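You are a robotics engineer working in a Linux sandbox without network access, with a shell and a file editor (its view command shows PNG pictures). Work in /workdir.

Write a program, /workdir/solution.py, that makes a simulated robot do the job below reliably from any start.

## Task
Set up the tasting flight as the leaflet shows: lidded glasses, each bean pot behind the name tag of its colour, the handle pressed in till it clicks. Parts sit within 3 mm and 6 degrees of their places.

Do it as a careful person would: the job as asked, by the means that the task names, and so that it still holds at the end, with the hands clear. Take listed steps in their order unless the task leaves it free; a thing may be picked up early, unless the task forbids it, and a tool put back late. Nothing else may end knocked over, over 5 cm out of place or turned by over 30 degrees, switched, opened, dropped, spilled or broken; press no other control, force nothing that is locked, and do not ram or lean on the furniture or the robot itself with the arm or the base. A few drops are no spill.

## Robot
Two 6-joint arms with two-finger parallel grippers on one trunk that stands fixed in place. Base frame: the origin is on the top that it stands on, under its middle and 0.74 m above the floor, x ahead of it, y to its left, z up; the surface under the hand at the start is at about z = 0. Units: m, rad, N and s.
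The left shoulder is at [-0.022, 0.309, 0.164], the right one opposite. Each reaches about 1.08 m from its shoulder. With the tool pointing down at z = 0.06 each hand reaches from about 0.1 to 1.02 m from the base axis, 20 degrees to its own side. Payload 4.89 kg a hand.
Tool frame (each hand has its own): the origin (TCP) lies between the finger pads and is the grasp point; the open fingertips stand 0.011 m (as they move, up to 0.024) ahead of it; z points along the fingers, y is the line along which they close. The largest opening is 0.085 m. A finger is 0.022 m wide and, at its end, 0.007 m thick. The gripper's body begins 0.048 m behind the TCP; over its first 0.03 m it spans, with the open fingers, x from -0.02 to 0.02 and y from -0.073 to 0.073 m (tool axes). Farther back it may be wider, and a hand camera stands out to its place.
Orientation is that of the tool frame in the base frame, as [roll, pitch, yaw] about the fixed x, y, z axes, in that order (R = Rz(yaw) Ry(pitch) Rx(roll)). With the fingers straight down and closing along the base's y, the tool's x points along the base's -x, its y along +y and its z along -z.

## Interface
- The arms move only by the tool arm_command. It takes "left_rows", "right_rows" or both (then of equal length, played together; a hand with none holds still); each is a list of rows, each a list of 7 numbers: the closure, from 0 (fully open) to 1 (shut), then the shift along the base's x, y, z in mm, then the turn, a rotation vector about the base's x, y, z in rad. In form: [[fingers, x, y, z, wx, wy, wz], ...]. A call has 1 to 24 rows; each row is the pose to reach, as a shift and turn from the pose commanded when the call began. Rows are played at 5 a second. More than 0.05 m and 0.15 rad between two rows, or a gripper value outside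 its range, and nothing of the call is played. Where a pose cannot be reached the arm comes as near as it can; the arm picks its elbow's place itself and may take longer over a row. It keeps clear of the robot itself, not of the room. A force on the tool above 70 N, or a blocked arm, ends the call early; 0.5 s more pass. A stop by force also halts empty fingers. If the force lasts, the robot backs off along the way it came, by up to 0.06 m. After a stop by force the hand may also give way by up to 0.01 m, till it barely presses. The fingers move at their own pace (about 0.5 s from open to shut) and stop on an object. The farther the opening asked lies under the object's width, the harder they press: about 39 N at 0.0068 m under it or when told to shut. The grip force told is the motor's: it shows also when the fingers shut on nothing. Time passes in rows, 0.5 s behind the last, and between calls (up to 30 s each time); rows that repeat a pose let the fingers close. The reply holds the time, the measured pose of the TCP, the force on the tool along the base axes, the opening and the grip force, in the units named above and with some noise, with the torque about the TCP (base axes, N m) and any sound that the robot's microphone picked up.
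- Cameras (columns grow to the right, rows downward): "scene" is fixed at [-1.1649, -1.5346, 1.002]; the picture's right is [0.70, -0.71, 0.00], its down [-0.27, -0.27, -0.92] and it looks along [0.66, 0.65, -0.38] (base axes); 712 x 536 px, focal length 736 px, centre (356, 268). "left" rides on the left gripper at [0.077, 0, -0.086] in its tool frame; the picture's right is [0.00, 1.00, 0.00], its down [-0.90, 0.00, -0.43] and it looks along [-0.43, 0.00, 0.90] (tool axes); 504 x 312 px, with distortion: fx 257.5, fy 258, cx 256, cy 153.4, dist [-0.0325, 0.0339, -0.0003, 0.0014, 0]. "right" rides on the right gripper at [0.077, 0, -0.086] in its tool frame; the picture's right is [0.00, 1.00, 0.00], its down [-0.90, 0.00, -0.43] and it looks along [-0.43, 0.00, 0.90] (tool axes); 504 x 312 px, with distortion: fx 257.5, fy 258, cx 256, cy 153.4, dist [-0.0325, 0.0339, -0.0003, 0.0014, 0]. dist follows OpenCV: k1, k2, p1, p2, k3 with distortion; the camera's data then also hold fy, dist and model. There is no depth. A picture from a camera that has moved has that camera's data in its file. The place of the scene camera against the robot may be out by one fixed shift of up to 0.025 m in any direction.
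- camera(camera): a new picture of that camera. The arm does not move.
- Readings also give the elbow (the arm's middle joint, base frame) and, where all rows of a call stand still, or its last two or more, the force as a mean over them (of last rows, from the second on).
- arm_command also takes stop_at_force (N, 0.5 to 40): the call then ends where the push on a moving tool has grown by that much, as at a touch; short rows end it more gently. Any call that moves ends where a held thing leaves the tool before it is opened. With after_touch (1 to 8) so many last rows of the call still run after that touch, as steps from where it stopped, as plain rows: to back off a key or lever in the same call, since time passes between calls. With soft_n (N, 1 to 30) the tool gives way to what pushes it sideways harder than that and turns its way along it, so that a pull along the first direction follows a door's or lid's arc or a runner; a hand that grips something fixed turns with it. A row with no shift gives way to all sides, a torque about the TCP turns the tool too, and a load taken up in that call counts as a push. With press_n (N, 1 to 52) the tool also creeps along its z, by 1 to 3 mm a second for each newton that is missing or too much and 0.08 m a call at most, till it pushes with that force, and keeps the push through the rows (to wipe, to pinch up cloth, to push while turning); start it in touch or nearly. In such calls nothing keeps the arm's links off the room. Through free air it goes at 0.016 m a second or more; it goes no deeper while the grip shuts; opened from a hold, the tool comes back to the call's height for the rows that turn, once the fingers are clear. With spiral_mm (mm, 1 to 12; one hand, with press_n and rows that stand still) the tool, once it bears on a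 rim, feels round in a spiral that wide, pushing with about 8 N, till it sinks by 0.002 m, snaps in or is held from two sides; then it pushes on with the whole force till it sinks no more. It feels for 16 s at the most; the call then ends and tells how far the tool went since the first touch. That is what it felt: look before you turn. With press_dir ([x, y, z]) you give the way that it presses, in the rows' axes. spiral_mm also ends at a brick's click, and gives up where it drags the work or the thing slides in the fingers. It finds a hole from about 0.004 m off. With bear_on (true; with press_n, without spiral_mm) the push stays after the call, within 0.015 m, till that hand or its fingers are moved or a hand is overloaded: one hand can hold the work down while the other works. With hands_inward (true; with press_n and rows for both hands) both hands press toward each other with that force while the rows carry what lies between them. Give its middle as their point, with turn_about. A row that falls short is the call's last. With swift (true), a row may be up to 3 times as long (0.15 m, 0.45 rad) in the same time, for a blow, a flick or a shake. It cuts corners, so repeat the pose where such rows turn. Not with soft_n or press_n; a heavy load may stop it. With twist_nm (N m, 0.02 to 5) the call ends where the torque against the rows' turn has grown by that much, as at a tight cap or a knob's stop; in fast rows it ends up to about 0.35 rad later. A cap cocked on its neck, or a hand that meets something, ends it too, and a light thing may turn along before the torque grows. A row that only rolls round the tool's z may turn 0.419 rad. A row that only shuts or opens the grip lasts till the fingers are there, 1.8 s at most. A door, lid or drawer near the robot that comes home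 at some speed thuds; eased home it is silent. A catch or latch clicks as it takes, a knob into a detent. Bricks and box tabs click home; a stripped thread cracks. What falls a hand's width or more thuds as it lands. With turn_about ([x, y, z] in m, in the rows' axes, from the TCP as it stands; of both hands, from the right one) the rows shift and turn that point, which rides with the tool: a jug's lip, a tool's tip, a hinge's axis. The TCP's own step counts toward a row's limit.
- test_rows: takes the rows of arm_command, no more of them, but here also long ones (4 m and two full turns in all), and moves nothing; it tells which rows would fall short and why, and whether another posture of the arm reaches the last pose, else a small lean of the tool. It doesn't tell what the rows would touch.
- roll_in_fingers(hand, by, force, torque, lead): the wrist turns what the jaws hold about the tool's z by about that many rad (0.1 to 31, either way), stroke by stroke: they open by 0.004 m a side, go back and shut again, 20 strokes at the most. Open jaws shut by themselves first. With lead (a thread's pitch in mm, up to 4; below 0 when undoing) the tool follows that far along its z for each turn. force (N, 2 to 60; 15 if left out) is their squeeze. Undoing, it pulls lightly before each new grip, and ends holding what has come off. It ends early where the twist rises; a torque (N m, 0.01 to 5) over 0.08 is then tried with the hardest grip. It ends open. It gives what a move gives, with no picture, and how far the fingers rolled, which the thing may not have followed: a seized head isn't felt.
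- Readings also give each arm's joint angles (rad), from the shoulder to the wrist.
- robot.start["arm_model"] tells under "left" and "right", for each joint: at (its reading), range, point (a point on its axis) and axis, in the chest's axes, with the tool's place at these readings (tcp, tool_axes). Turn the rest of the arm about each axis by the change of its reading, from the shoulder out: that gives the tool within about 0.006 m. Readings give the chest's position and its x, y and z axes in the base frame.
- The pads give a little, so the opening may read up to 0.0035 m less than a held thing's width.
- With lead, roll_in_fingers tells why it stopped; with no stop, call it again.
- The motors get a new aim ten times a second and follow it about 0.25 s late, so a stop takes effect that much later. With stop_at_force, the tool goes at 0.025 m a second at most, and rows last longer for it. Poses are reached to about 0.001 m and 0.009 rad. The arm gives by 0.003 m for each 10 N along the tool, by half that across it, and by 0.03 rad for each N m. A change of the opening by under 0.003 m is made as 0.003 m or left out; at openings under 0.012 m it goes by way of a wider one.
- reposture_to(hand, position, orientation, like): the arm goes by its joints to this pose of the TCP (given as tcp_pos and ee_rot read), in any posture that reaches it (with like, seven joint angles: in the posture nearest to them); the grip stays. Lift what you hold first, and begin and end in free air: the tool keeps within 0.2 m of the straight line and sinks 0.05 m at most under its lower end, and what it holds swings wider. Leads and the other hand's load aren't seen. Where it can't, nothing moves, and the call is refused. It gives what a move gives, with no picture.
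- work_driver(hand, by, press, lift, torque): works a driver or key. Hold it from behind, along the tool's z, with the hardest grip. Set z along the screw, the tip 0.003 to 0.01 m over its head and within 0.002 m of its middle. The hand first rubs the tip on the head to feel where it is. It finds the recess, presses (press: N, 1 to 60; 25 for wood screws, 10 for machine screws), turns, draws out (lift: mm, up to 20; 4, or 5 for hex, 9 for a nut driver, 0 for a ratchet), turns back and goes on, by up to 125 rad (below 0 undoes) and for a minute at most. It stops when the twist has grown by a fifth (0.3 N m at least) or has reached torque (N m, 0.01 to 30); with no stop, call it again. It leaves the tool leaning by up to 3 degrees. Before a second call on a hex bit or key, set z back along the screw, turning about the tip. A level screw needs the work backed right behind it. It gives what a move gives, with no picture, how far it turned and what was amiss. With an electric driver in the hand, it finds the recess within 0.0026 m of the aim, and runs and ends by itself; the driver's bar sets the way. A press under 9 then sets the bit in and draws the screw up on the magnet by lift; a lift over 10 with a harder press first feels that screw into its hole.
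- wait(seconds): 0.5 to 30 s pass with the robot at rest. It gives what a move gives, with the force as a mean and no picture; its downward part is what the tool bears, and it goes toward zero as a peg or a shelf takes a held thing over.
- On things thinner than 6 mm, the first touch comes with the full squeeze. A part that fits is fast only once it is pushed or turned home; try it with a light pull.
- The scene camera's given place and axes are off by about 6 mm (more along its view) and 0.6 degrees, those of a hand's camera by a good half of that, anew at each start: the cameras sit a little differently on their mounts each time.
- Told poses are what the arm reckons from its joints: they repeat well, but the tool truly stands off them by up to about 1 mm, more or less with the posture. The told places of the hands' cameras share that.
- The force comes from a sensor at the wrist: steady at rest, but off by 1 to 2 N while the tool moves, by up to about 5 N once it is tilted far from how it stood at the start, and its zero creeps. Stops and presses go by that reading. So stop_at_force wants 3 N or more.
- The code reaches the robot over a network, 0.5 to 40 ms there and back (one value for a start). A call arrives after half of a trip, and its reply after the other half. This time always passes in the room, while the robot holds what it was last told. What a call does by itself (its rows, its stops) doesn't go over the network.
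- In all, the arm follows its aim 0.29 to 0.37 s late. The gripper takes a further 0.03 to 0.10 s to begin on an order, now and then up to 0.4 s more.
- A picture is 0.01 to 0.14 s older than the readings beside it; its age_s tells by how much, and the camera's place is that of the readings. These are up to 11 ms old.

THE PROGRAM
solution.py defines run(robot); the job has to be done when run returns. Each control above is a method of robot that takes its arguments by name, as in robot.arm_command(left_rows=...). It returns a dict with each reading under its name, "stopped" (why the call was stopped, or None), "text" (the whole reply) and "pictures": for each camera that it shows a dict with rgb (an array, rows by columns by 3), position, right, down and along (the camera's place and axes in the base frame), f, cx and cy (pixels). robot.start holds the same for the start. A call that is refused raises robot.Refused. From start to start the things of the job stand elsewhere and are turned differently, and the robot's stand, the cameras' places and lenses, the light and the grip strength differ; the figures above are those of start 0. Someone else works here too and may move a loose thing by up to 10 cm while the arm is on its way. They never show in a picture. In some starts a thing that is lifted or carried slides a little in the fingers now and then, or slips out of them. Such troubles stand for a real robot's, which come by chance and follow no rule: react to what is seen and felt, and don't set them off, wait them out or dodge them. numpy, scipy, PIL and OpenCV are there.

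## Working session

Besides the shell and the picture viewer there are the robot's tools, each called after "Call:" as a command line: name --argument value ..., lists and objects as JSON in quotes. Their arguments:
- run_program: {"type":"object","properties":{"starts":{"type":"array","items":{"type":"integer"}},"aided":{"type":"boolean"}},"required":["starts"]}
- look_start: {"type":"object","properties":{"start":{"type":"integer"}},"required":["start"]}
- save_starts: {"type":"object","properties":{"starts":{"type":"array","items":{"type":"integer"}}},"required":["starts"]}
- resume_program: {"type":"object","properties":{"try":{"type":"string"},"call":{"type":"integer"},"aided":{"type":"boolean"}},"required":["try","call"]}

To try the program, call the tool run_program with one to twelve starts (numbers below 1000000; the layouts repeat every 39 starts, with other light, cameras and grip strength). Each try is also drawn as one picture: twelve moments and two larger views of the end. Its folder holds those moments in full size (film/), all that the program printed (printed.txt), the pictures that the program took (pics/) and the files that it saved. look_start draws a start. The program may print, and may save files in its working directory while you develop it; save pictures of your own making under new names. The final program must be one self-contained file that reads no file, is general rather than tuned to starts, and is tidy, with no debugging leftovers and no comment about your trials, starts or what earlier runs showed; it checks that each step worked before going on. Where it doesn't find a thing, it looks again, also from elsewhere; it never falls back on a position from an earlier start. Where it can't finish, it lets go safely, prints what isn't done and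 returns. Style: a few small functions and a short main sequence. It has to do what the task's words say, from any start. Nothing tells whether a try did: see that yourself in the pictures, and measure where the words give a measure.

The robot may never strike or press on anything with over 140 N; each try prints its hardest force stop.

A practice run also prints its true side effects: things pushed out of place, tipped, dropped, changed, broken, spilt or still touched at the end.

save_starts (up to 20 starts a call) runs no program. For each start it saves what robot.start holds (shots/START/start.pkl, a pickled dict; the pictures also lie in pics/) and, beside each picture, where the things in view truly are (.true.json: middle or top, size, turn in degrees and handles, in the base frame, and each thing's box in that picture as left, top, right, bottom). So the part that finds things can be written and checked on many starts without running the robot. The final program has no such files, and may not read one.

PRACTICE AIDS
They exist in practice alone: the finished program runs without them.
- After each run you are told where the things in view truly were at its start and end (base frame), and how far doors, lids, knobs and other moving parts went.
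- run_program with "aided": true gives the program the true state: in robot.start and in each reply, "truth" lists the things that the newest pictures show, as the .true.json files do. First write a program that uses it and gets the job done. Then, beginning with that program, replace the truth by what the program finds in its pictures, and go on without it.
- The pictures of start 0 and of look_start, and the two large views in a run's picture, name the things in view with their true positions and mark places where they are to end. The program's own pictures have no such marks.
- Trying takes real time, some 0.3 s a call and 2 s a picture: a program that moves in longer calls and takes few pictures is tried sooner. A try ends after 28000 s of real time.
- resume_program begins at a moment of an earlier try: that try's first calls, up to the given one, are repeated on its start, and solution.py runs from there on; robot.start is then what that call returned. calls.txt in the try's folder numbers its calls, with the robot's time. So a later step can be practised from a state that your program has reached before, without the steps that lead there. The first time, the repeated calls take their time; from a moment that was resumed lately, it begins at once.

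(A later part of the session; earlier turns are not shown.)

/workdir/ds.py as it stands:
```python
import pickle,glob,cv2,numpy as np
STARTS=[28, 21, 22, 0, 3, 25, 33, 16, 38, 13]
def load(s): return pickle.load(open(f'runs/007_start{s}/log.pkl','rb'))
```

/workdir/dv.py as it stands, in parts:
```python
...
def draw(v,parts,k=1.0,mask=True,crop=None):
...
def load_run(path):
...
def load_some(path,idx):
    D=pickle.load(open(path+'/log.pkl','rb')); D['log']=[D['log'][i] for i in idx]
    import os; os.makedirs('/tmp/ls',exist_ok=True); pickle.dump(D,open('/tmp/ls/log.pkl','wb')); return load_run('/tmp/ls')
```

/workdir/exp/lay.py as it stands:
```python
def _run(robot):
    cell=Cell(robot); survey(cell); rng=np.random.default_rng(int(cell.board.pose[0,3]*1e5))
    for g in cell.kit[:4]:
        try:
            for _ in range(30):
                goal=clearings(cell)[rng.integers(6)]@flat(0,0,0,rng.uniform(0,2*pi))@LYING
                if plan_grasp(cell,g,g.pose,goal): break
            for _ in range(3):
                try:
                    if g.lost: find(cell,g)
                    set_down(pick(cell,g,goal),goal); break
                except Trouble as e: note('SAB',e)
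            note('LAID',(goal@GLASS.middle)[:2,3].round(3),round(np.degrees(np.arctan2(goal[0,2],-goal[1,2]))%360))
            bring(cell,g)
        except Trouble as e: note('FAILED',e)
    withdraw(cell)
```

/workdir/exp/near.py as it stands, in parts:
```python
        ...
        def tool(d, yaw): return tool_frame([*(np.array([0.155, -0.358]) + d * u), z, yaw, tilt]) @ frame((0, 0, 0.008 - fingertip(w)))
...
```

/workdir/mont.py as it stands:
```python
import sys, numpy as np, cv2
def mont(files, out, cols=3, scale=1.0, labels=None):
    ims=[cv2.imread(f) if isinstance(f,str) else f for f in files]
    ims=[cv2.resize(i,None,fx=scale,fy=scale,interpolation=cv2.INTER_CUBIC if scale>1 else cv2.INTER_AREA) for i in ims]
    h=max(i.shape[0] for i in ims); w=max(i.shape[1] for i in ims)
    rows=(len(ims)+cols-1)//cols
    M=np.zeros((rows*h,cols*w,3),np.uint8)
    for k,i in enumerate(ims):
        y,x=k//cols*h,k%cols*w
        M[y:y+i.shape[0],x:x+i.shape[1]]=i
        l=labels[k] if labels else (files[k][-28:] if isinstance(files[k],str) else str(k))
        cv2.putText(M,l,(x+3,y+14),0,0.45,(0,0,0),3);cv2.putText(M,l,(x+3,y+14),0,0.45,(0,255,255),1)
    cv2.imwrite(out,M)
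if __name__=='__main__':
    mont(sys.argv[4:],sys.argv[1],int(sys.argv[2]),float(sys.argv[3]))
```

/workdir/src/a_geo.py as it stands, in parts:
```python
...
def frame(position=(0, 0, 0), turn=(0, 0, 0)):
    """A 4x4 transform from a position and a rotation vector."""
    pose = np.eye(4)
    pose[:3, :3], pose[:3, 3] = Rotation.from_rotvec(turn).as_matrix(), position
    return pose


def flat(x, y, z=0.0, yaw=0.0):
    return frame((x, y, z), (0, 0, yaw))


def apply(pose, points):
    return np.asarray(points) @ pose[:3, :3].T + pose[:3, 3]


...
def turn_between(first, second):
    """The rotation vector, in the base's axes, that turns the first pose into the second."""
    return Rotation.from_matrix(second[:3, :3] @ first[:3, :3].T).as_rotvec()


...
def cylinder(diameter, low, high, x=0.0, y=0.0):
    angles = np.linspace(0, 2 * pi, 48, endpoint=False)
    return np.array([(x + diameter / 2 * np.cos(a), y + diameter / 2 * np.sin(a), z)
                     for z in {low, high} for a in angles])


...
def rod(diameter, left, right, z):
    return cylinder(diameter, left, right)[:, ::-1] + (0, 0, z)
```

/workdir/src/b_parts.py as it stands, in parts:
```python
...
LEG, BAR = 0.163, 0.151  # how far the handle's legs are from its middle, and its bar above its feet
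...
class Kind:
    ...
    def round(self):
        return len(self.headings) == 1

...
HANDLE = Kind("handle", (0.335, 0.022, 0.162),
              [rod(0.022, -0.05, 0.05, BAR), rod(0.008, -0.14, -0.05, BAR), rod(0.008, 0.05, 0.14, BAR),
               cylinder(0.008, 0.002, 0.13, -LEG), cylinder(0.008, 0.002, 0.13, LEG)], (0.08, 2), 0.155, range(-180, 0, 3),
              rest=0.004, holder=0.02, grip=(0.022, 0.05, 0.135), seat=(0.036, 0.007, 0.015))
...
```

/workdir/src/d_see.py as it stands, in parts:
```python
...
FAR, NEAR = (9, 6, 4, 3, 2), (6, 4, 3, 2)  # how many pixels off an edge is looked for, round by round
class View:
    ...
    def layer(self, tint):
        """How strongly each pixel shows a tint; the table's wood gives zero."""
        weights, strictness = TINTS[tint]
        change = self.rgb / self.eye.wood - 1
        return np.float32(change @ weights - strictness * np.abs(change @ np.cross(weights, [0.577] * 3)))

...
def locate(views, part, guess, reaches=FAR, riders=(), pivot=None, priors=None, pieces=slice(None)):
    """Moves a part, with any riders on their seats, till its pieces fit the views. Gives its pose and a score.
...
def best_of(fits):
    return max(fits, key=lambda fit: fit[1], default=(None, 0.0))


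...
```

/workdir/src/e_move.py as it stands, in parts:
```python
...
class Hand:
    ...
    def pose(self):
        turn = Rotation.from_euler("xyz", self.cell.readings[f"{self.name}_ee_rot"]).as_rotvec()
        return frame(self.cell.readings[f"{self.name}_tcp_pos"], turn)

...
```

```bash
cd /workdir && awk -F'[][ ]' '$2>1085 && $2<1432' runs/030_start48/notes.txt | grep -v check | cut -c1-130 | head -90
```

```text
[1092 p148] load 0.734 [-0.5416  0.4998  0.    ] 0 None
[1092 p148] board 0.805 [0.0164 0.6926] 0.00183
[1096 p149] load 0.711 [0.0862 0.0715 0.    ] 0 None
[1096 p149] board 0.662 [-0.2164 -0.3286] -0.00277
[1100 p149] down [-0.23    0.3723  0.2952] [-0.0015  0.0044 -0.0032] [ 0.2992  0.1613  0.0565 -1.9503  0.15  ]
[1103 p150] board 0.78 [0.5452 0.1434] 0.00519
[1116 p153] board 0.782 [-0.0471 -0.3066] -0.00181
[1119 p154] confirm handle 0.75 [0.6387 0.374 ] 0.00111 [0.486  0.0479 0.2416 1.4288 0.602 ]
[1123 p155] confirm handle 0.877 [ 0.1267 -0.9763] 0.00141 [0.4847 0.0483 0.1638 1.4422 0.5963]
[1126 p155] shut 0.0216 [ 0.453   0.2028 -0.6216] [-0.0006 -0.0089 -0.0042]
[1129 p156] handle 0 0.03 0.873 -5.38e-14 [ 51.406   70.2222 -17.1348]
[1136 p157] handle 0 0.03 0.842 -3.1e-14 [-4.222   2.5787 -0.6794]
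[1136 p157] board 0.825 [ 0.3928 -0.4038] -0.00199
[1140 p158] handle 0 0.03 0.884 -3.14e-14 [ -7.0841 -10.7672   3.1724]
[1140 p158] board 0.804 [-0.5993 -0.9238] 0.000209
[1143 p158] down 0 [-0.5542  0.1177 25.9229] [-0.0033 -0.0006  0.0053]
[1145 p158] twist 0.000357 25.6 -2.3 5.3 0
[1146 p158] twist 0.000418 25.6 0.859 8.5 0
[1147 p159] handle 0.005 0 0.749 -14.4 [-27.3793   0.0409  -0.012 ]
[1152 p159] down 0 [-0.1661 -0.0993 15.2631] [-0.0006  0.0015  0.0075]
[1153 p159] twist 0.000382 15.5 1.25 8.1 0
[1154 p160] handle 0 0.03 0.744 4.21e-14 [12.7284 16.9541 -4.8147]
[1158 p160] down 0 [-0.8879 -0.4809 14.7861] [-0.003   0.001  -0.0083]
[1160 p160] twist -0.00498 14.9 -2.02 8.2 0
[1161 p160] twist -0.00195 14.7 -2.58 8.4 0
[1162 p160] twist -0.00195 14.7 0.614 8.7 0
[1163 p161] handle 0 0.03 0.733 6.64e-14 [-4.8531 18.5399 -5.5201]
[1168 p161] down 0 [ 1.4757 -1.3678 14.3824] [-0.0054  0.0006 -0.0021]
[1169 p161] twist 0.0166 14.5 0.555 8 0
[1170 p162] handle 0 0.03 0.714 3.51e-14 [-1.1805 15.3527 -4.4893]
[1175 p162] down 0 [ 1.5678 -0.1225 14.3421] [-0.0023 -0.0026  0.0054]
[1176 p162] twist 0.0144 13.9 -1.09 7.7 0
[1177 p163] handle 0 0.03 0.691 -2.08e-14 [  2.7413  37.1546 -10.7733]
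[1182 p163] down 0 [ 1.0077 -0.261  12.5816] [-0.0001  0.0036 -0.0029]
[1183 p163] twist 0.016 13.1 0.558 4.7 0
[1184 p164] handle 0 0.03 0.693 4.94e-14 [-9.7088 28.3007 -8.3204]
[1188 p164] down 0 [-1.0348  0.5116 13.1094] [ 0.0015 -0.0044 -0.0022]
[1190 p164] twist -0.0177 12.4 0.784 8.2 0
[1191 p165] handle 0 0.03 0.676 1.91e-14 [ -0.9307  39.7637 -11.2855]
[1196 p165] down 0 [-2.2497 -0.2467 11.7923] [-0.0026  0.0003  0.0076]
[1197 p165] twist -0.0146 11.6 0.631 8.6 0
[1198 p166] handle 0 0.03 0.712 -4.86e-14 [-7.1588 26.466  -7.4749]
[1202 p166] down 0 [-1.1683  0.5677 11.6975] [-0.0052 -0.002  -0.0006]
[1204 p166] twist -0.0148 11.2 1.15 8.4 0
[1205 p167] handle 0 0.03 0.735 2.17e-14 [-6.2721 20.4351 -5.6143]
[1205 p167] TROUBLE handle the handle did not go in
[1207 p168] handle 0 0.03 0.742 2.26e-14 [-0.5937 -8.6439  1.959 ]
[1207 p168] board 0.749 [ 0.9342 -1.0112] -0.00188
[1211 p169] handle 0 0.03 0.736 -3.47e-15 [ 0.0504  8.5577 -2.288 ]
[1211 p169] board 0.823 [-0.0456 -1.2348] -0.0026
[1216 p169] down 0 [ 0.3022 -0.0683 10.8579] [-0.0002 -0.0033  0.0014]
[1217 p169] twist -0.00148 10.3 0.875 8.5 0
[1218 p170] handle 0 0.03 0.776 3.92e-14 [-9.3203  3.5669 -0.8097]
[1223 p170] down 0 [-0.0418  0.8342 10.0153] [0.0007 0.0032 0.0076]
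[1224 p170] twist -0.00454 10.5 0.19 8.5 0
[1225 p171] handle 0 0.03 0.77 -1.45e-15 [-3.4175 -0.6793  0.1986]
[1230 p171] down 0 [-0.6755  0.1144 10.065 ] [ 0.0002  0.0023 -0.0092]
[1231 p171] twist -0.00336 10.4 1.82 6.7 0
[1232 p172] handle 0 0.03 0.739 3.27e-14 [ 4.2687  7.2496 -1.6865]
[1236 p172] down 0 [ 3.1051  0.4818 11.0616] [ 0.001  -0.005   0.0058]
[1238 p172] twist 0.0155 10.3 3.33 9.1 0
[1239 p172] twist 0.0152 10.3 0.0752 5.5 0
[1240 p173] handle 0 0.03 0.749 -3.9e-15 [-0.2251 15.1477 -3.9141]
[1245 p173] down 0 [ 1.4605 -1.3809  9.7007] [-0.0014  0.0012  0.0016]
[1246 p173] twist 0.0103 9.88 -1.26 5.8 0
[1247 p174] handle 0 0.03 0.744 -6.55e-14 [-1.9792 17.9515 -4.2538]
[1252 p174] down 0 [1.7902 0.0246 9.898 ] [ 0.0029 -0.0019 -0.0126]
[1253 p174] twist 0.0126 9.49 -0.553 6.6 0
[1254 p175] handle 0 0.03 0.74 4.12e-14 [-5.2148 14.9966 -3.841 ]
[1258 p175] down 0 [-2.2963 -0.55    8.2072] [-0.0036  0.0064 -0.0004]
[1260 p175] twist -0.0123 9.01 -0.0738 7.6 0
[1261 p176] handle 0 0.03 0.757 1.39e-14 [-0.2708 17.5037 -4.3863]
[1265 p176] down 0 [-2.3072 -0.005   8.5397] [0.0006 0.0013 0.0051]
[1267 p176] twist -0.0208 8.63 -2.45 7.7 0
[1268 p176] twist -0.0176 8.63 1.13 8.8 0
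[1269 p177] handle 0 0.03 0.764 -1.82e-14 [ 0.3055 16.803  -3.4941]
[1273 p177] down 0 [-1.6586 -0.4831  7.9668] [-0.0016  0.0025 -0.007 ]
[1274 p177] twist -0.0136 8.36 1.17 8.2 0
[1276 p178] handle 0 0.03 0.76 8.24e-14 [-2.6481 13.7847 -3.4562]
[1276 p178] TROUBLE handle the handle did not go in
[1278 p179] handle 0 0.03 0.765 6.77e-14 [ -4.4505 -12.0839   2.8095]
[1278 p179] board 0.848 [3.9629 1.2835] -0.0222
[1282 p180] handle 0 0.03 0.752 7.55e-14 [ 1.7738  9.7699 -2.17  ]
[1282 p180] board 0.83 [ 0.4917 -0.2867] -0.00432
[1287 p180] down 0 [-0.6778 -0.2871  8.2065] [-0.0019 -0.0012 -0.0017]
[1288 p180] twist 0.00312 8.21 0.39 8.8 0
[1290 p181] handle 0 0.03 0.761 8.4e-16 [-5.8302  1.3563 -0.2143]
[1294 p181] down 0 [0.1644 1.1786 8.0683] [0.0028 0.0015 0.0067]
[1295 p181] twist 0.000144 7.9 3.23 8.5 0
[1297 p181] twist -0.00144 8.1 0.468 8.5 0
```

```bash
cd /workdir && cat > t60.py <<'E'
from dv import *
V=load_some('runs/030_start48',[152,153,154,155,156,157,158,159,160,161,163,166])
mont([draw(v,[p for p in v.P[18:] if p.pose is not None]+[v.P[0]],1,False) for v in V],'v/a.png',3,1)
E
python3 t60.py
```

```text
(no output)
```

View /workdir/v/a.png

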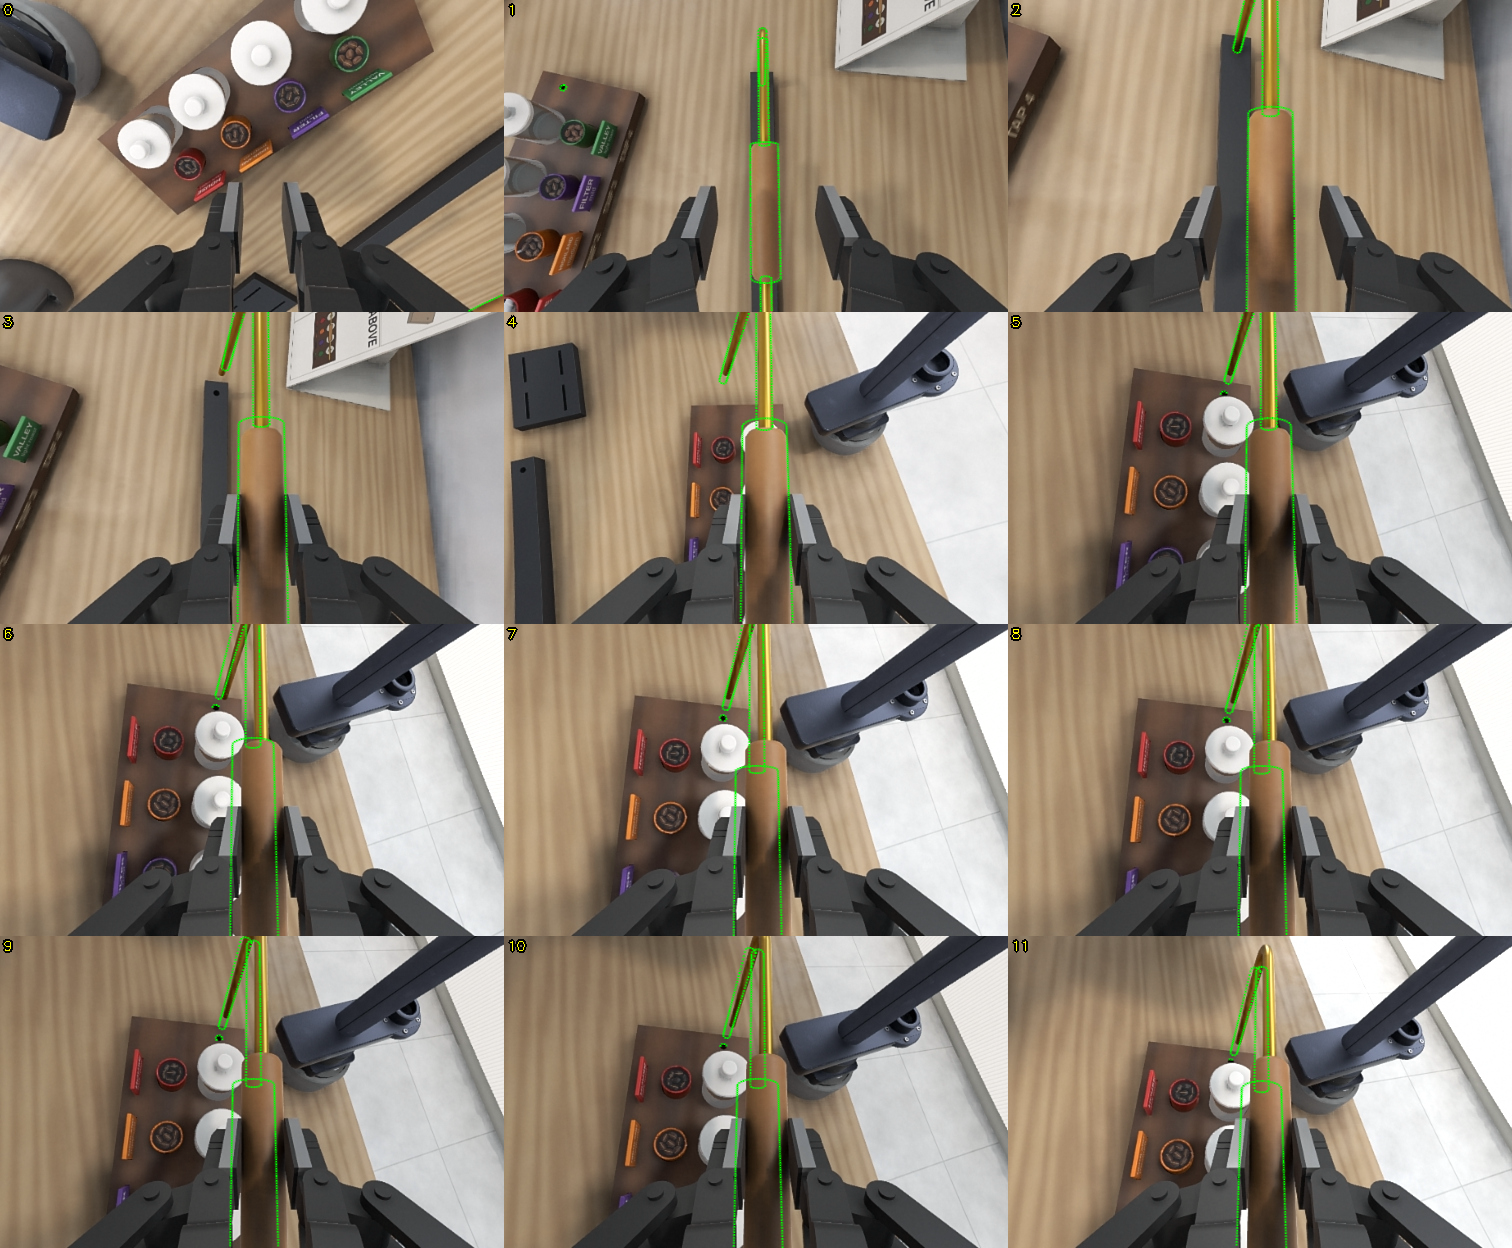

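```bash
cd /workdir && cat > t66.py <<'E'
from dv import *
import os
out=[]
for run in sorted(glob.glob('runs/02[5-9]*')+glob.glob('runs/03*')):
    if not os.path.exists(run+'/log.pkl'): continue
    D=pickle.load(open(run+'/log.pkl','rb')); idx=[i for i,l in enumerate(D['log']) if l['load']==18]
    if not idx: continue
    D['log']=[D['log'][i] for i in idx[:6]]; D['calls']=[]
    os.makedirs('hd/'+run[5:],exist_ok=True); pickle.dump(D,open('hd/'+run[5:]+'/log.pkl','wb'))
    d=[l.split('[')[2].split(']')[0].split()[-1] for l in open(run+'/notes.txt') if '] down 0' in l]
    print(run[5:],len(idx),d[:5])
ims=[]
for run in ['030_start48','030_start49','030_start50','030_start51','030_start53','030_start54','028_start150']:
    V=load_run('hd/'+run)
    for v in V[0],V[2]:
        a=v.raw[:220,200:310,::-1]; b=cv2.cvtColor((128+400*v.layer('brass')[:220,200:310]).clip(0,255).astype(np.uint8),8)
        ims.append(cv2.resize(np.hstack([a,b]),None,fx=1.7,fy=1.7))
mont(ims,'v/a.png',4,1)
E
python3 t66.py
```

```text
025_start74 129 ['14.6524', '0.8554', '13.3516', '14.4589', '10.679']
026_start74 39 ['0.4722', '0.3913', '15.4261', '0.6025', '13.2212']
028_start113 3 ['0.5015']
028_start150 3 ['13.1913']
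028_start39 3 ['1.1247']
028_start40 3 ['14.3917']
028_start43 3 ['0.8299']
028_start44 3 ['0.4982']
028_start45 5 ['14.8177', '14.0952', '0.6181']
028_start46 3 ['14.5723']
029_start42 6 ['14.4685', '14.0075', '14.4723', '1.8666']
030_start48 52 ['25.9229', '15.2631', '14.7861', '14.3824', '14.3421']
030_start49 5 ['13.7493', '13.4398', '13.2481']
030_start50 3 ['14.8649']
030_start51 3 ['13.9067']
030_start53 6 ['14.0198', '13.5687', '14.009', '13.3091']
030_start54 4 ['14.3357', '-0.1693']
030_start56 4 ['14.1916', '0.7541']
030_start57 3 ['0.9441']
030_start58 3 ['13.9399']
030_start59 3 ['13.5814']
```

View /workdir/v/a.png

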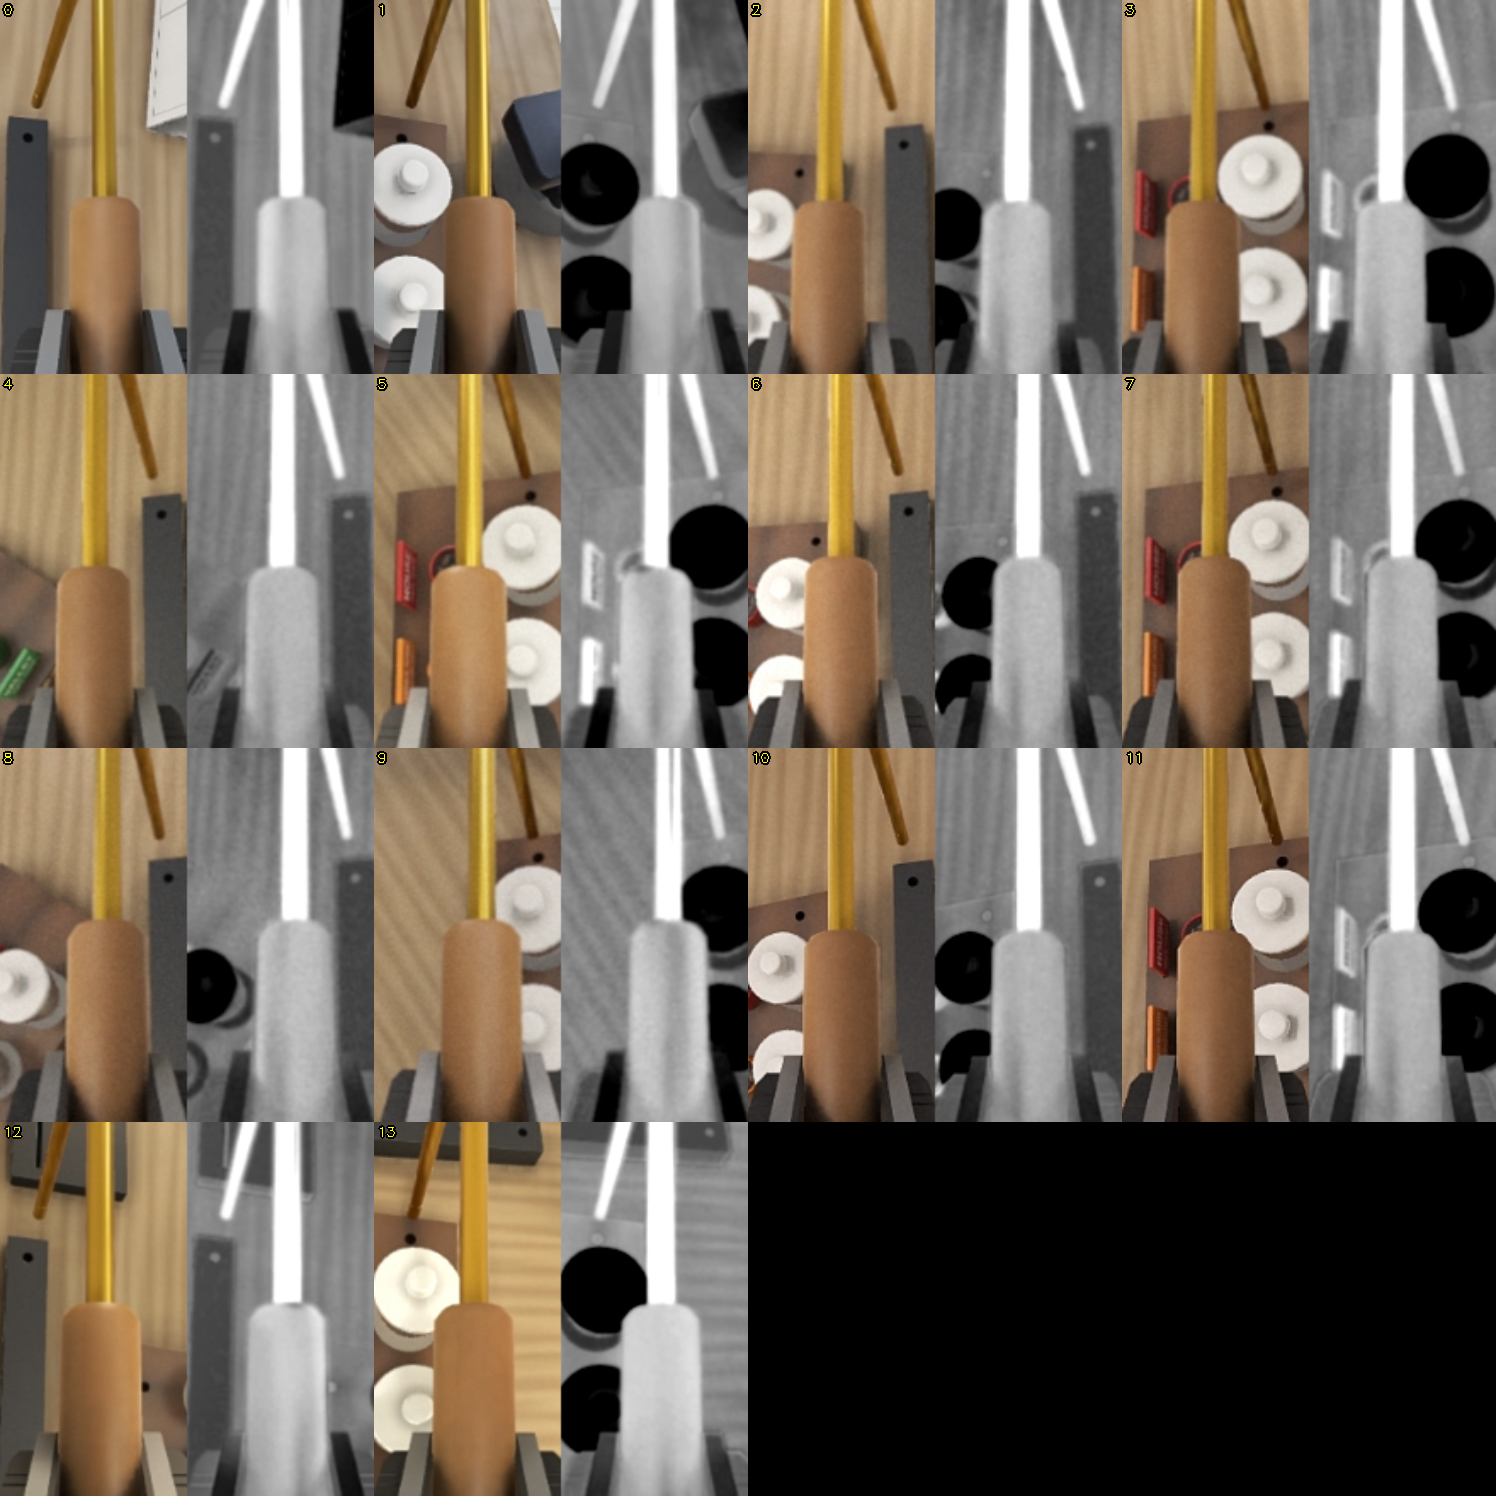

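```bash
cd /workdir && cat > t67.py <<'E'
from dv import *
import sys,os,dataclasses
GR=rod(0.022,0.0,0.05,BAR); LG=cylinder(0.008,0.002,0.13,LEG); FT=cylinder(0.008,0.002,0.006,LEG)
def mk(pieces,hollows): return dataclasses.replace(HANDLE,pieces=pieces,hollows=hollows)
KS={'gl':mk([GR,LG],[]),'gl+j':mk([GR,LG],[rod(0.022,0.045,0.05,BAR)]),'gl+j+f':mk([GR,LG,FT,FT,FT],[rod(0.022,0.045,0.05,BAR)]*3)}
def fit(v,h,pose,pri):
    pivot,across=pose@flat(0,0,BAR),v.tool[:3,1]; across=across*np.sign(across@pose[:3,1])
    pivot[:3,1],pivot[:3,2]=across,np.cross(pivot[:3,0],across)
    starts=[pivot@frame((0,0,-b),(r,0,0))@inv(pivot)@pose for r in (0,.04,-.04) for b in (0,.005,.01,.015)]
    p,s=best_of(locate([v],h,st,NEAR,(),pivot,pri) for st in starts)
    d=inv(pivot)@p@inv(pose)@pivot
    return np.array([*d[:3,3]*1000,*turn_between(np.eye(4),d)[:2]*1000,s*100])
R={k:[] for k in KS}
for run in sorted(os.listdir('hd'))[2:]:
    V=load_run('hd/'+run); g0=V[0].l['grip']
    for v in V[0],V[2]:
        h=v.P[18]; out=''
        for k,K in KS.items():
            h.kind=K; r=fit(v,h,v.tool@g0,(.002,.0005,.005,.04,.02,0)); out+=' | '+' '.join(f'{x:5.1f}' for x in r[:3])+' '+' '.join(f'{x:3.0f}' for x in r[3:])
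            if '48' not in run: R[k].append(r)
        print(run[4:].ljust(9),out)
for k in R: print(k,np.median(R[k],0).round(1),np.std(R[k],0).round(1))
E
python3 t67.py
```

```text
start113   |   0.9  -0.2  -5.9  -7 -10  80 |   1.0  -0.2  -5.8  -7 -10  66 |   0.5  -0.2  -4.5  -7  -6  54
start113   |   0.1  -0.3  -2.9  -3  -6  80 |   0.1  -0.3  -3.0  -3  -6  66 |   0.0  -0.3  -2.9  -2  -6  53
start150   |  -0.5   0.0  -5.0   6 -12  78 |  -0.4   0.1  -4.9   6 -11  65 |  -0.5   0.0  -4.5   6 -11  54
start150   |  -1.5  -0.6  -2.0  -1  -6  75 |  -1.6  -0.6  -2.0  -1  -6  62 |  -1.6  -0.6  -2.0  -1  -7  51
start39    |   0.4  -0.9  -6.4   0 -22  75 |   0.3  -0.8  -5.2   0 -17  62 |   0.3  -0.8  -4.7   2 -18  52
start39    |   0.1  -0.3  -5.1  10 -16  77 |   0.1  -0.3  -4.9  10 -15  63 |  -0.4  -0.4  -3.8  13 -16  51
start40    |   0.4  -0.3  -4.6  -1 -11  76 |   0.6  -0.3  -5.3  -1 -12  64 |   0.2  -0.3  -4.3   2 -14  52
start40    |   0.4  -0.1  -3.3   4  -6  74 |   0.3  -0.1  -3.8   3  -8  62 |   0.5  -0.2  -4.6   4 -10  52
start43    |   0.7   0.1  -4.2   1 -14  76 |   0.9   0.1  -3.9   1 -12  64 |   0.8   0.1  -3.5   1 -11  52
start43    |  -0.8  -0.1  -1.1   7 -17  76 |   0.1  -0.1  -0.9   6 -12  62 |   0.3  -0.1  -1.4   6 -14  51
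start44    |   1.2  -0.3  -5.0 -13  -8  78 |   1.0  -0.3  -4.9 -12  -8  65 |   1.0  -0.3  -4.8 -12  -8  53
start44    |  -0.1  -0.4  -3.1 -10  -8  77 |   0.1  -0.4  -3.4 -11  -8  64 |   0.1  -0.4  -3.3 -10  -8  53
start45    |   0.6  -0.0  -2.6 -20  -3  77 |   0.4  -0.0  -2.6 -20  -4  64 |   0.4  -0.0  -2.5 -19  -3  52
start45    |   0.8  -0.4  -3.9 -18  -8  74 |   0.6  -0.3  -3.4 -18  -6  62 |   0.2  -0.4  -2.3 -17  -5  54
start46    |   0.2   0.2  -3.5 -16  -9  78 |   0.3   0.2  -3.2 -16  -8  64 |   1.1   0.2  -4.6 -14  -9  52
start46    |   0.5   0.3  -4.5  30 -12  76 |   0.1   0.2  -3.0  32 -10  63 |   0.3   0.2  -3.6  33 -11  52
start42    |  -0.1  -0.0  -4.7   7  -8  78 |  -0.4   0.0  -4.4   6  -8  64 |   0.0  -0.0  -6.0   6 -14  52
start42    |  -2.1   0.0  -0.5   5  -2  76 |  -2.1   0.0  -0.5   5  -3  62 |  -3.2   0.0  -2.1   5 -13  49
start48    |  -0.5  -0.2 -13.6  44  -3  77 |  -0.3  -0.3 -14.1  45  -3  65 |  -0.8  -0.3 -13.8  44  -4  53
start48    |   0.2  -0.4 -14.2  42  -1  76 |  -0.5  -0.4 -14.7  41  -6  63 |  -0.2  -0.4 -15.2  42  -4  51
start49    |   0.9   0.5  -4.4  -3  -5  78 |   1.0   0.5  -4.1  -3  -4  66 |   0.8   0.5  -3.3  -2  -1  54
start49    |   2.3  -0.3  -6.1  -1  -1  78 |   1.4  -0.3  -5.7  -1  -3  65 |   0.9  -0.5  -4.0   3  -2  52
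start50    |   0.4  -0.8  -4.6  -5  -6  79 |   0.3  -0.8  -5.1  -5  -7  66 |   0.2  -0.8  -5.0  -4  -7  55
start50    |  -1.4  -0.8  -2.5  -0  -3  73 |  -1.2  -0.8  -2.3  -1  -1  61 |  -1.1  -0.8  -2.3  -0  -1  51
start51    |   0.2  -0.1  -3.6 -13  -7  77 |   0.5  -0.2  -3.0 -12  -5  64 |   0.9  -0.2  -4.2 -12  -6  54
start51    |   1.8  -0.1  -6.0 -10  -6  76 |   1.8  -0.1  -5.4 -10  -5  65 |   0.8  -0.2  -2.8  -7  -2  55
start53    |   0.3  -0.2  -4.3  -0 -12  77 |   0.1  -0.2  -4.7  -0 -14  64 |  -0.1  -0.1  -4.2   0 -13  53
start53    |  -0.9  -0.2  -1.7   9 -12  76 |  -0.9  -0.2  -1.6   9 -11  63 |  -0.7  -0.2  -2.1   8 -13  52
start54    |  -0.7   0.7  -4.7 -21 -13  77 |   0.3   0.7  -6.3 -16 -22  63 |  -0.3   0.8  -2.6 -20  -5  51
start54    |  -0.0   0.2  -4.9 -23  -9  77 |   0.2   0.2  -5.1 -23  -9  65 |  -0.0   0.3  -4.1 -23  -6  54
start56    |  -2.6  -0.9   2.6  -3   3  77 |  -0.2  -0.6  -3.8 -13  -3  65 |  -0.3  -0.6  -3.5 -13  -2  53
start56    |  -0.2  -0.4  -4.0  -6  -3  74 |  -0.3  -0.4  -3.1  -6  -2  62 |  -0.4  -0.4  -2.8  -5  -1  53
start57    |  -0.0  -0.8  -3.2  -2  -7  78 |  -0.0  -0.8  -3.2  -2  -7  65 |   0.0  -0.8  -3.3  -1  -7  52
start57    |   0.1  -1.1  -4.5   5 -11  78 |   0.7  -1.1  -4.9   4 -10  65 |   0.7  -1.1  -4.7   5  -9  54
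start58    |  -0.3   0.1  -2.9  12  -3  74 |  -0.5   0.1  -2.6  12  -3  62 |  -0.4   0.2  -2.8  11  -2  50
start58    |  -0.3   0.1  -3.6   6  -3  75 |  -0.7   0.0  -2.3   5  -1  63 |  -0.6   0.1  -2.5   5  -1  52
start59    |   1.4  -0.6  -6.5 -10 -12  77 |   1.3  -0.7  -6.2  -9 -12  64 |   1.6  -0.6  -7.0  -9 -12  53
start59    |   0.2  -0.7  -3.6  -3  -7  77 |   0.3  -0.7  -3.9  -3  -8  65 |   0.5  -0.7  -4.3  -3  -8  53
gl [ 0.1 -0.2 -4.1 -1.8 -7.7 76.7] [ 1.   0.4  1.8 10.6  4.9  1.6]
gl+j [ 0.3 -0.2 -3.8 -1.5 -7.9 64. ] [ 0.8  0.4  1.4 10.6  4.6  1.4]
gl+j+f [ 0.2 -0.2 -3.5 -1.3 -7.7 52.5] [ 0.8  0.4  1.2 10.6  4.8  1.3]
```

```bash
cd /workdir && cat > t67.py <<'E'
from dv import *
import sys,os,dataclasses
LG=cylinder(0.008,0.002,0.13,LEG); FT=cylinder(0.008,0.002,0.006,LEG)
def mk(pieces,hollows=[]): return dataclasses.replace(HANDLE,pieces=pieces,hollows=hollows)
KS={'full 50':mk([rod(0.022,-.05,0.05,BAR),LG]),'full 49':mk([rod(0.022,-.049,0.049,BAR),LG]),'half 49':mk([rod(0.022,0,0.049,BAR),LG]),'half 49 bar':mk([rod(0.022,0,0.049,BAR),rod(0.008,0.055,0.14,BAR),LG]),
'all':mk([rod(0.022,-.049,0.049,BAR)]+HANDLE.pieces[1:])}
def fit(v,h,pose,pri):
    pivot,across=pose@flat(0,0,BAR),v.tool[:3,1]; across=across*np.sign(across@pose[:3,1])
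    pivot[:3,1],pivot[:3,2]=across,np.cross(pivot[:3,0],across)
    starts=[pivot@frame((0,0,-b),(r,0,0))@inv(pivot)@pose for r in (0,.05,-.05) for b in (0,.01)]
    p,s=best_of(locate([v],h,st,FAR,(),pivot,pri) for st in starts)
    d=inv(pivot)@p@inv(pose)@pivot
    return np.array([*d[:3,3]*1000,*turn_between(np.eye(4),d)[:2]*1000,s*100,(apply(inv(pose)@p,(LEG,0,0))[0]-LEG)*1000])
VS=[(run,V[0].l['grip'],v) for run in sorted(os.listdir('hd'))[2:] for V in [load_run('hd/'+run)] for v in V[:3]]
for pri in (.002,.0005,.005,.04,.02,0),(.0005,.0005,.005,.04,.01,0),(.0002,.0005,.005,.04,.01,0):
  print(pri)
  for k,K in KS.items():
    R=[];S=[]
    for run,g0,v in VS:
        h=v.P[18]; h.kind=K; (S if '48' in run else R).append(fit(v,h,v.tool@g0,pri))
    print(k.ljust(12),np.median(R,0).round(1),np.std(R,0).round(1),np.mean(S,0).round(1))
E
python3 t67.py
```

```text
(0.002, 0.0005, 0.005, 0.04, 0.02, 0)
full 50      [ 0.1 -0.2 -3.9 -2.2 -7.8 82.   1.5] [ 1.   0.4  1.9 11.4  5.2  3.6  1.4] [ -0.3  -0.5 -14.9  43.3  -6.1  82.1   0.6]
full 49      [ 1.  -0.2 -3.9 -2.8 -4.  82.   1.7] [ 0.9  0.4  1.9 11.5  5.1  3.6  1.3] [  0.7  -0.6 -14.7  43.   -2.5  82.3   1.1]
half 49      [ 1.1 -0.2 -4.5 -2.4 -4.5 77.1  1.8] [ 1.   0.4  1.8 11.5  4.6  1.7  1.2] [  0.6  -0.4 -14.5  42.6  -1.3  76.7   0.8]
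half 49 bar  [ 0.7 -0.3 -4.4 -3.5 -5.4 82.1  1.5] [ 0.9  0.4  1.8 11.1  4.9  2.1  1.3] [ -0.   -0.4 -14.6  43.1  -3.   83.2   0.4]
all          [ 1.1 -0.3 -3.9 -2.9 -2.7 81.9  1.5] [ 0.9  0.4  1.5 10.9  6.4  3.3  1.3] [  0.8  -0.5 -14.4  43.5   1.   83.6   0.7]
(0.0005, 0.0005, 0.005, 0.04, 0.01, 0)
full 50      [ 0.1 -0.2 -4.1 -2.1 -6.4 81.9  1. ] [ 0.3  0.4  1.5 11.4  4.   4.   0.8] [ -0.1  -0.6 -14.9  44.8  -3.7  82.1   0.4]
full 49      [ 0.3 -0.2 -3.6 -2.7 -5.7 81.2  1.1] [ 0.2  0.4  1.5 11.3  4.5  3.8  0.8] [  0.2  -0.5 -14.2  43.6  -2.1  81.7   0.5]
half 49      [ 0.4 -0.2 -3.3 -2.8 -4.9 75.7  1. ] [ 0.3  0.4  1.4 11.   4.   1.7  0.8] [  0.3  -0.4 -14.1  42.3  -1.3  76.7   0.5]
half 49 bar  [ 0.3 -0.3 -3.6 -2.4 -4.7 81.6  1. ] [ 0.3  0.4  1.2 10.7  3.6  2.1  0.7] [  0.   -0.4 -14.5  43.4  -2.1  83.2   0.3]
all          [ 0.3 -0.3 -3.3 -2.2 -4.  81.4  0.9] [ 0.2  0.4  1.1 10.8  4.3  3.2  0.8] [  0.2  -0.4 -14.3  43.1  -1.6  83.4   0.4]
(0.0002, 0.0005, 0.005, 0.04, 0.01, 0)
full 50      [ 0.1 -0.2 -4.1 -2.7 -6.9 81.6  1. ] [ 0.1  0.4  1.4 11.4  4.4  3.9  0.7] [ -0.   -0.6 -15.   44.8  -3.6  82.2   0.5]
full 49      [ 0.  -0.2 -3.5 -1.9 -6.  81.1  1. ] [ 0.1  0.4  1.4 11.2  4.6  3.9  0.7] [  0.1  -0.5 -14.3  43.1  -3.3  81.8   0.5]
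half 49      [ 0.1 -0.2 -3.2 -2.  -5.7 75.3  0.9] [ 0.1  0.4  1.5 11.1  4.5  1.8  0.7] [  0.   -0.4 -13.9  41.9  -1.5  76.5   0.3]
half 49 bar  [ 0.1 -0.3 -3.3 -1.7 -4.7 81.3  0.7] [ 0.1  0.4  1.2 10.6  4.   2.1  0.6] [  0.   -0.4 -14.6  43.4  -2.2  83.2   0.3]
all          [ 0.1 -0.3 -3.4 -2.1 -4.8 81.2  0.8] [ 0.1  0.4  1.1 10.9  4.8  3.3  0.7] [  0.   -0.5 -14.4  43.3  -2.2  83.4   0.4]
```

```bash
cd /workdir && python3 - <<'E'
s=open('t67.py').read()
i=s.index('KS=');j=s.index('def fit')
s=s[:i]+'''KS={f"{d} {e} {f}":mk([rod(d,-e,e,BAR),*HANDLE.pieces[1:4],cylinder(0.008,f,0.13,LEG)]) for d in (.0212,.0215) for e in (.0485,.0493) for f in (.002,.003)}
'''+s[j:]
s=s.replace("(.002,.0005,.005,.04,.02,0),(.0005,.0005,.005,.04,.01,0),(.0002,.0005,.005,.04,.01,0)","(.001,.0005,.005,.04,.02,0),")
open('t67.py','w').write(s)
E
python3 t67.py
```

```text
(0.001, 0.0005, 0.005, 0.04, 0.02, 0)
0.0212 0.0485 0.002 [ 0.3 -0.2  0.4 -0.5  6.4 82.2 -0.5] [ 0.6  0.4  1.3 10.   7.1  3.3  1.3] [ 0.2 -0.4 -9.8 38.8 11.  85.5 -1.5]
0.0212 0.0485 0.003 [ 0.4 -0.2  0.6 -0.9  8.6 82.1 -0.9] [ 0.6  0.3  1.3 10.1  6.2  3.3  1.2] [ 0.1 -0.4 -9.7 40.1 13.2 85.6 -1.8]
0.0212 0.0493 0.002 [-0.3 -0.2  0.3 -0.1  3.4 81.8 -0.6] [ 0.7  0.4  1.3 10.1  7.4  3.3  1.4] [ -0.5  -0.4 -10.4  39.2   6.3  84.7  -1.4]
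0.0212 0.0493 0.003 [-0.3 -0.2  0.4 -1.   5.8 81.8 -1. ] [ 0.7  0.4  1.2 10.2  6.5  3.3  1.2] [ -0.5  -0.4 -10.2  39.9   8.7  85.   -1.8]
0.0215 0.0485 0.002 [ 0.7 -0.2 -1.  -1.2  3.2 82.3  0.2] [ 0.6  0.4  1.4 10.2  6.9  3.3  1.3] [  0.5  -0.4 -11.5  40.6   7.3  85.1  -0.6]
0.0215 0.0485 0.003 [ 0.7 -0.2 -0.8 -1.8  5.5 82.3 -0.1] [ 0.6  0.4  1.4 10.5  6.7  3.3  1.3] [  0.4  -0.4 -11.3  41.9   9.8  85.1  -1. ]
0.0215 0.0493 0.002 [ 0.1 -0.2 -1.2 -1.2  0.4 81.9  0.2] [ 0.6  0.4  1.3 10.2  6.9  3.3  1.3] [  0.1  -0.4 -11.6  40.8   5.9  84.9  -0.8]
0.0215 0.0493 0.003 [ 0.1 -0.2 -1.2 -2.4  2.5 82.  -0.3] [ 0.7  0.4  1.3 10.4  6.6  3.3  1.3] [ -0.1  -0.4 -11.5  42.1   7.6  84.9  -1.2]
```

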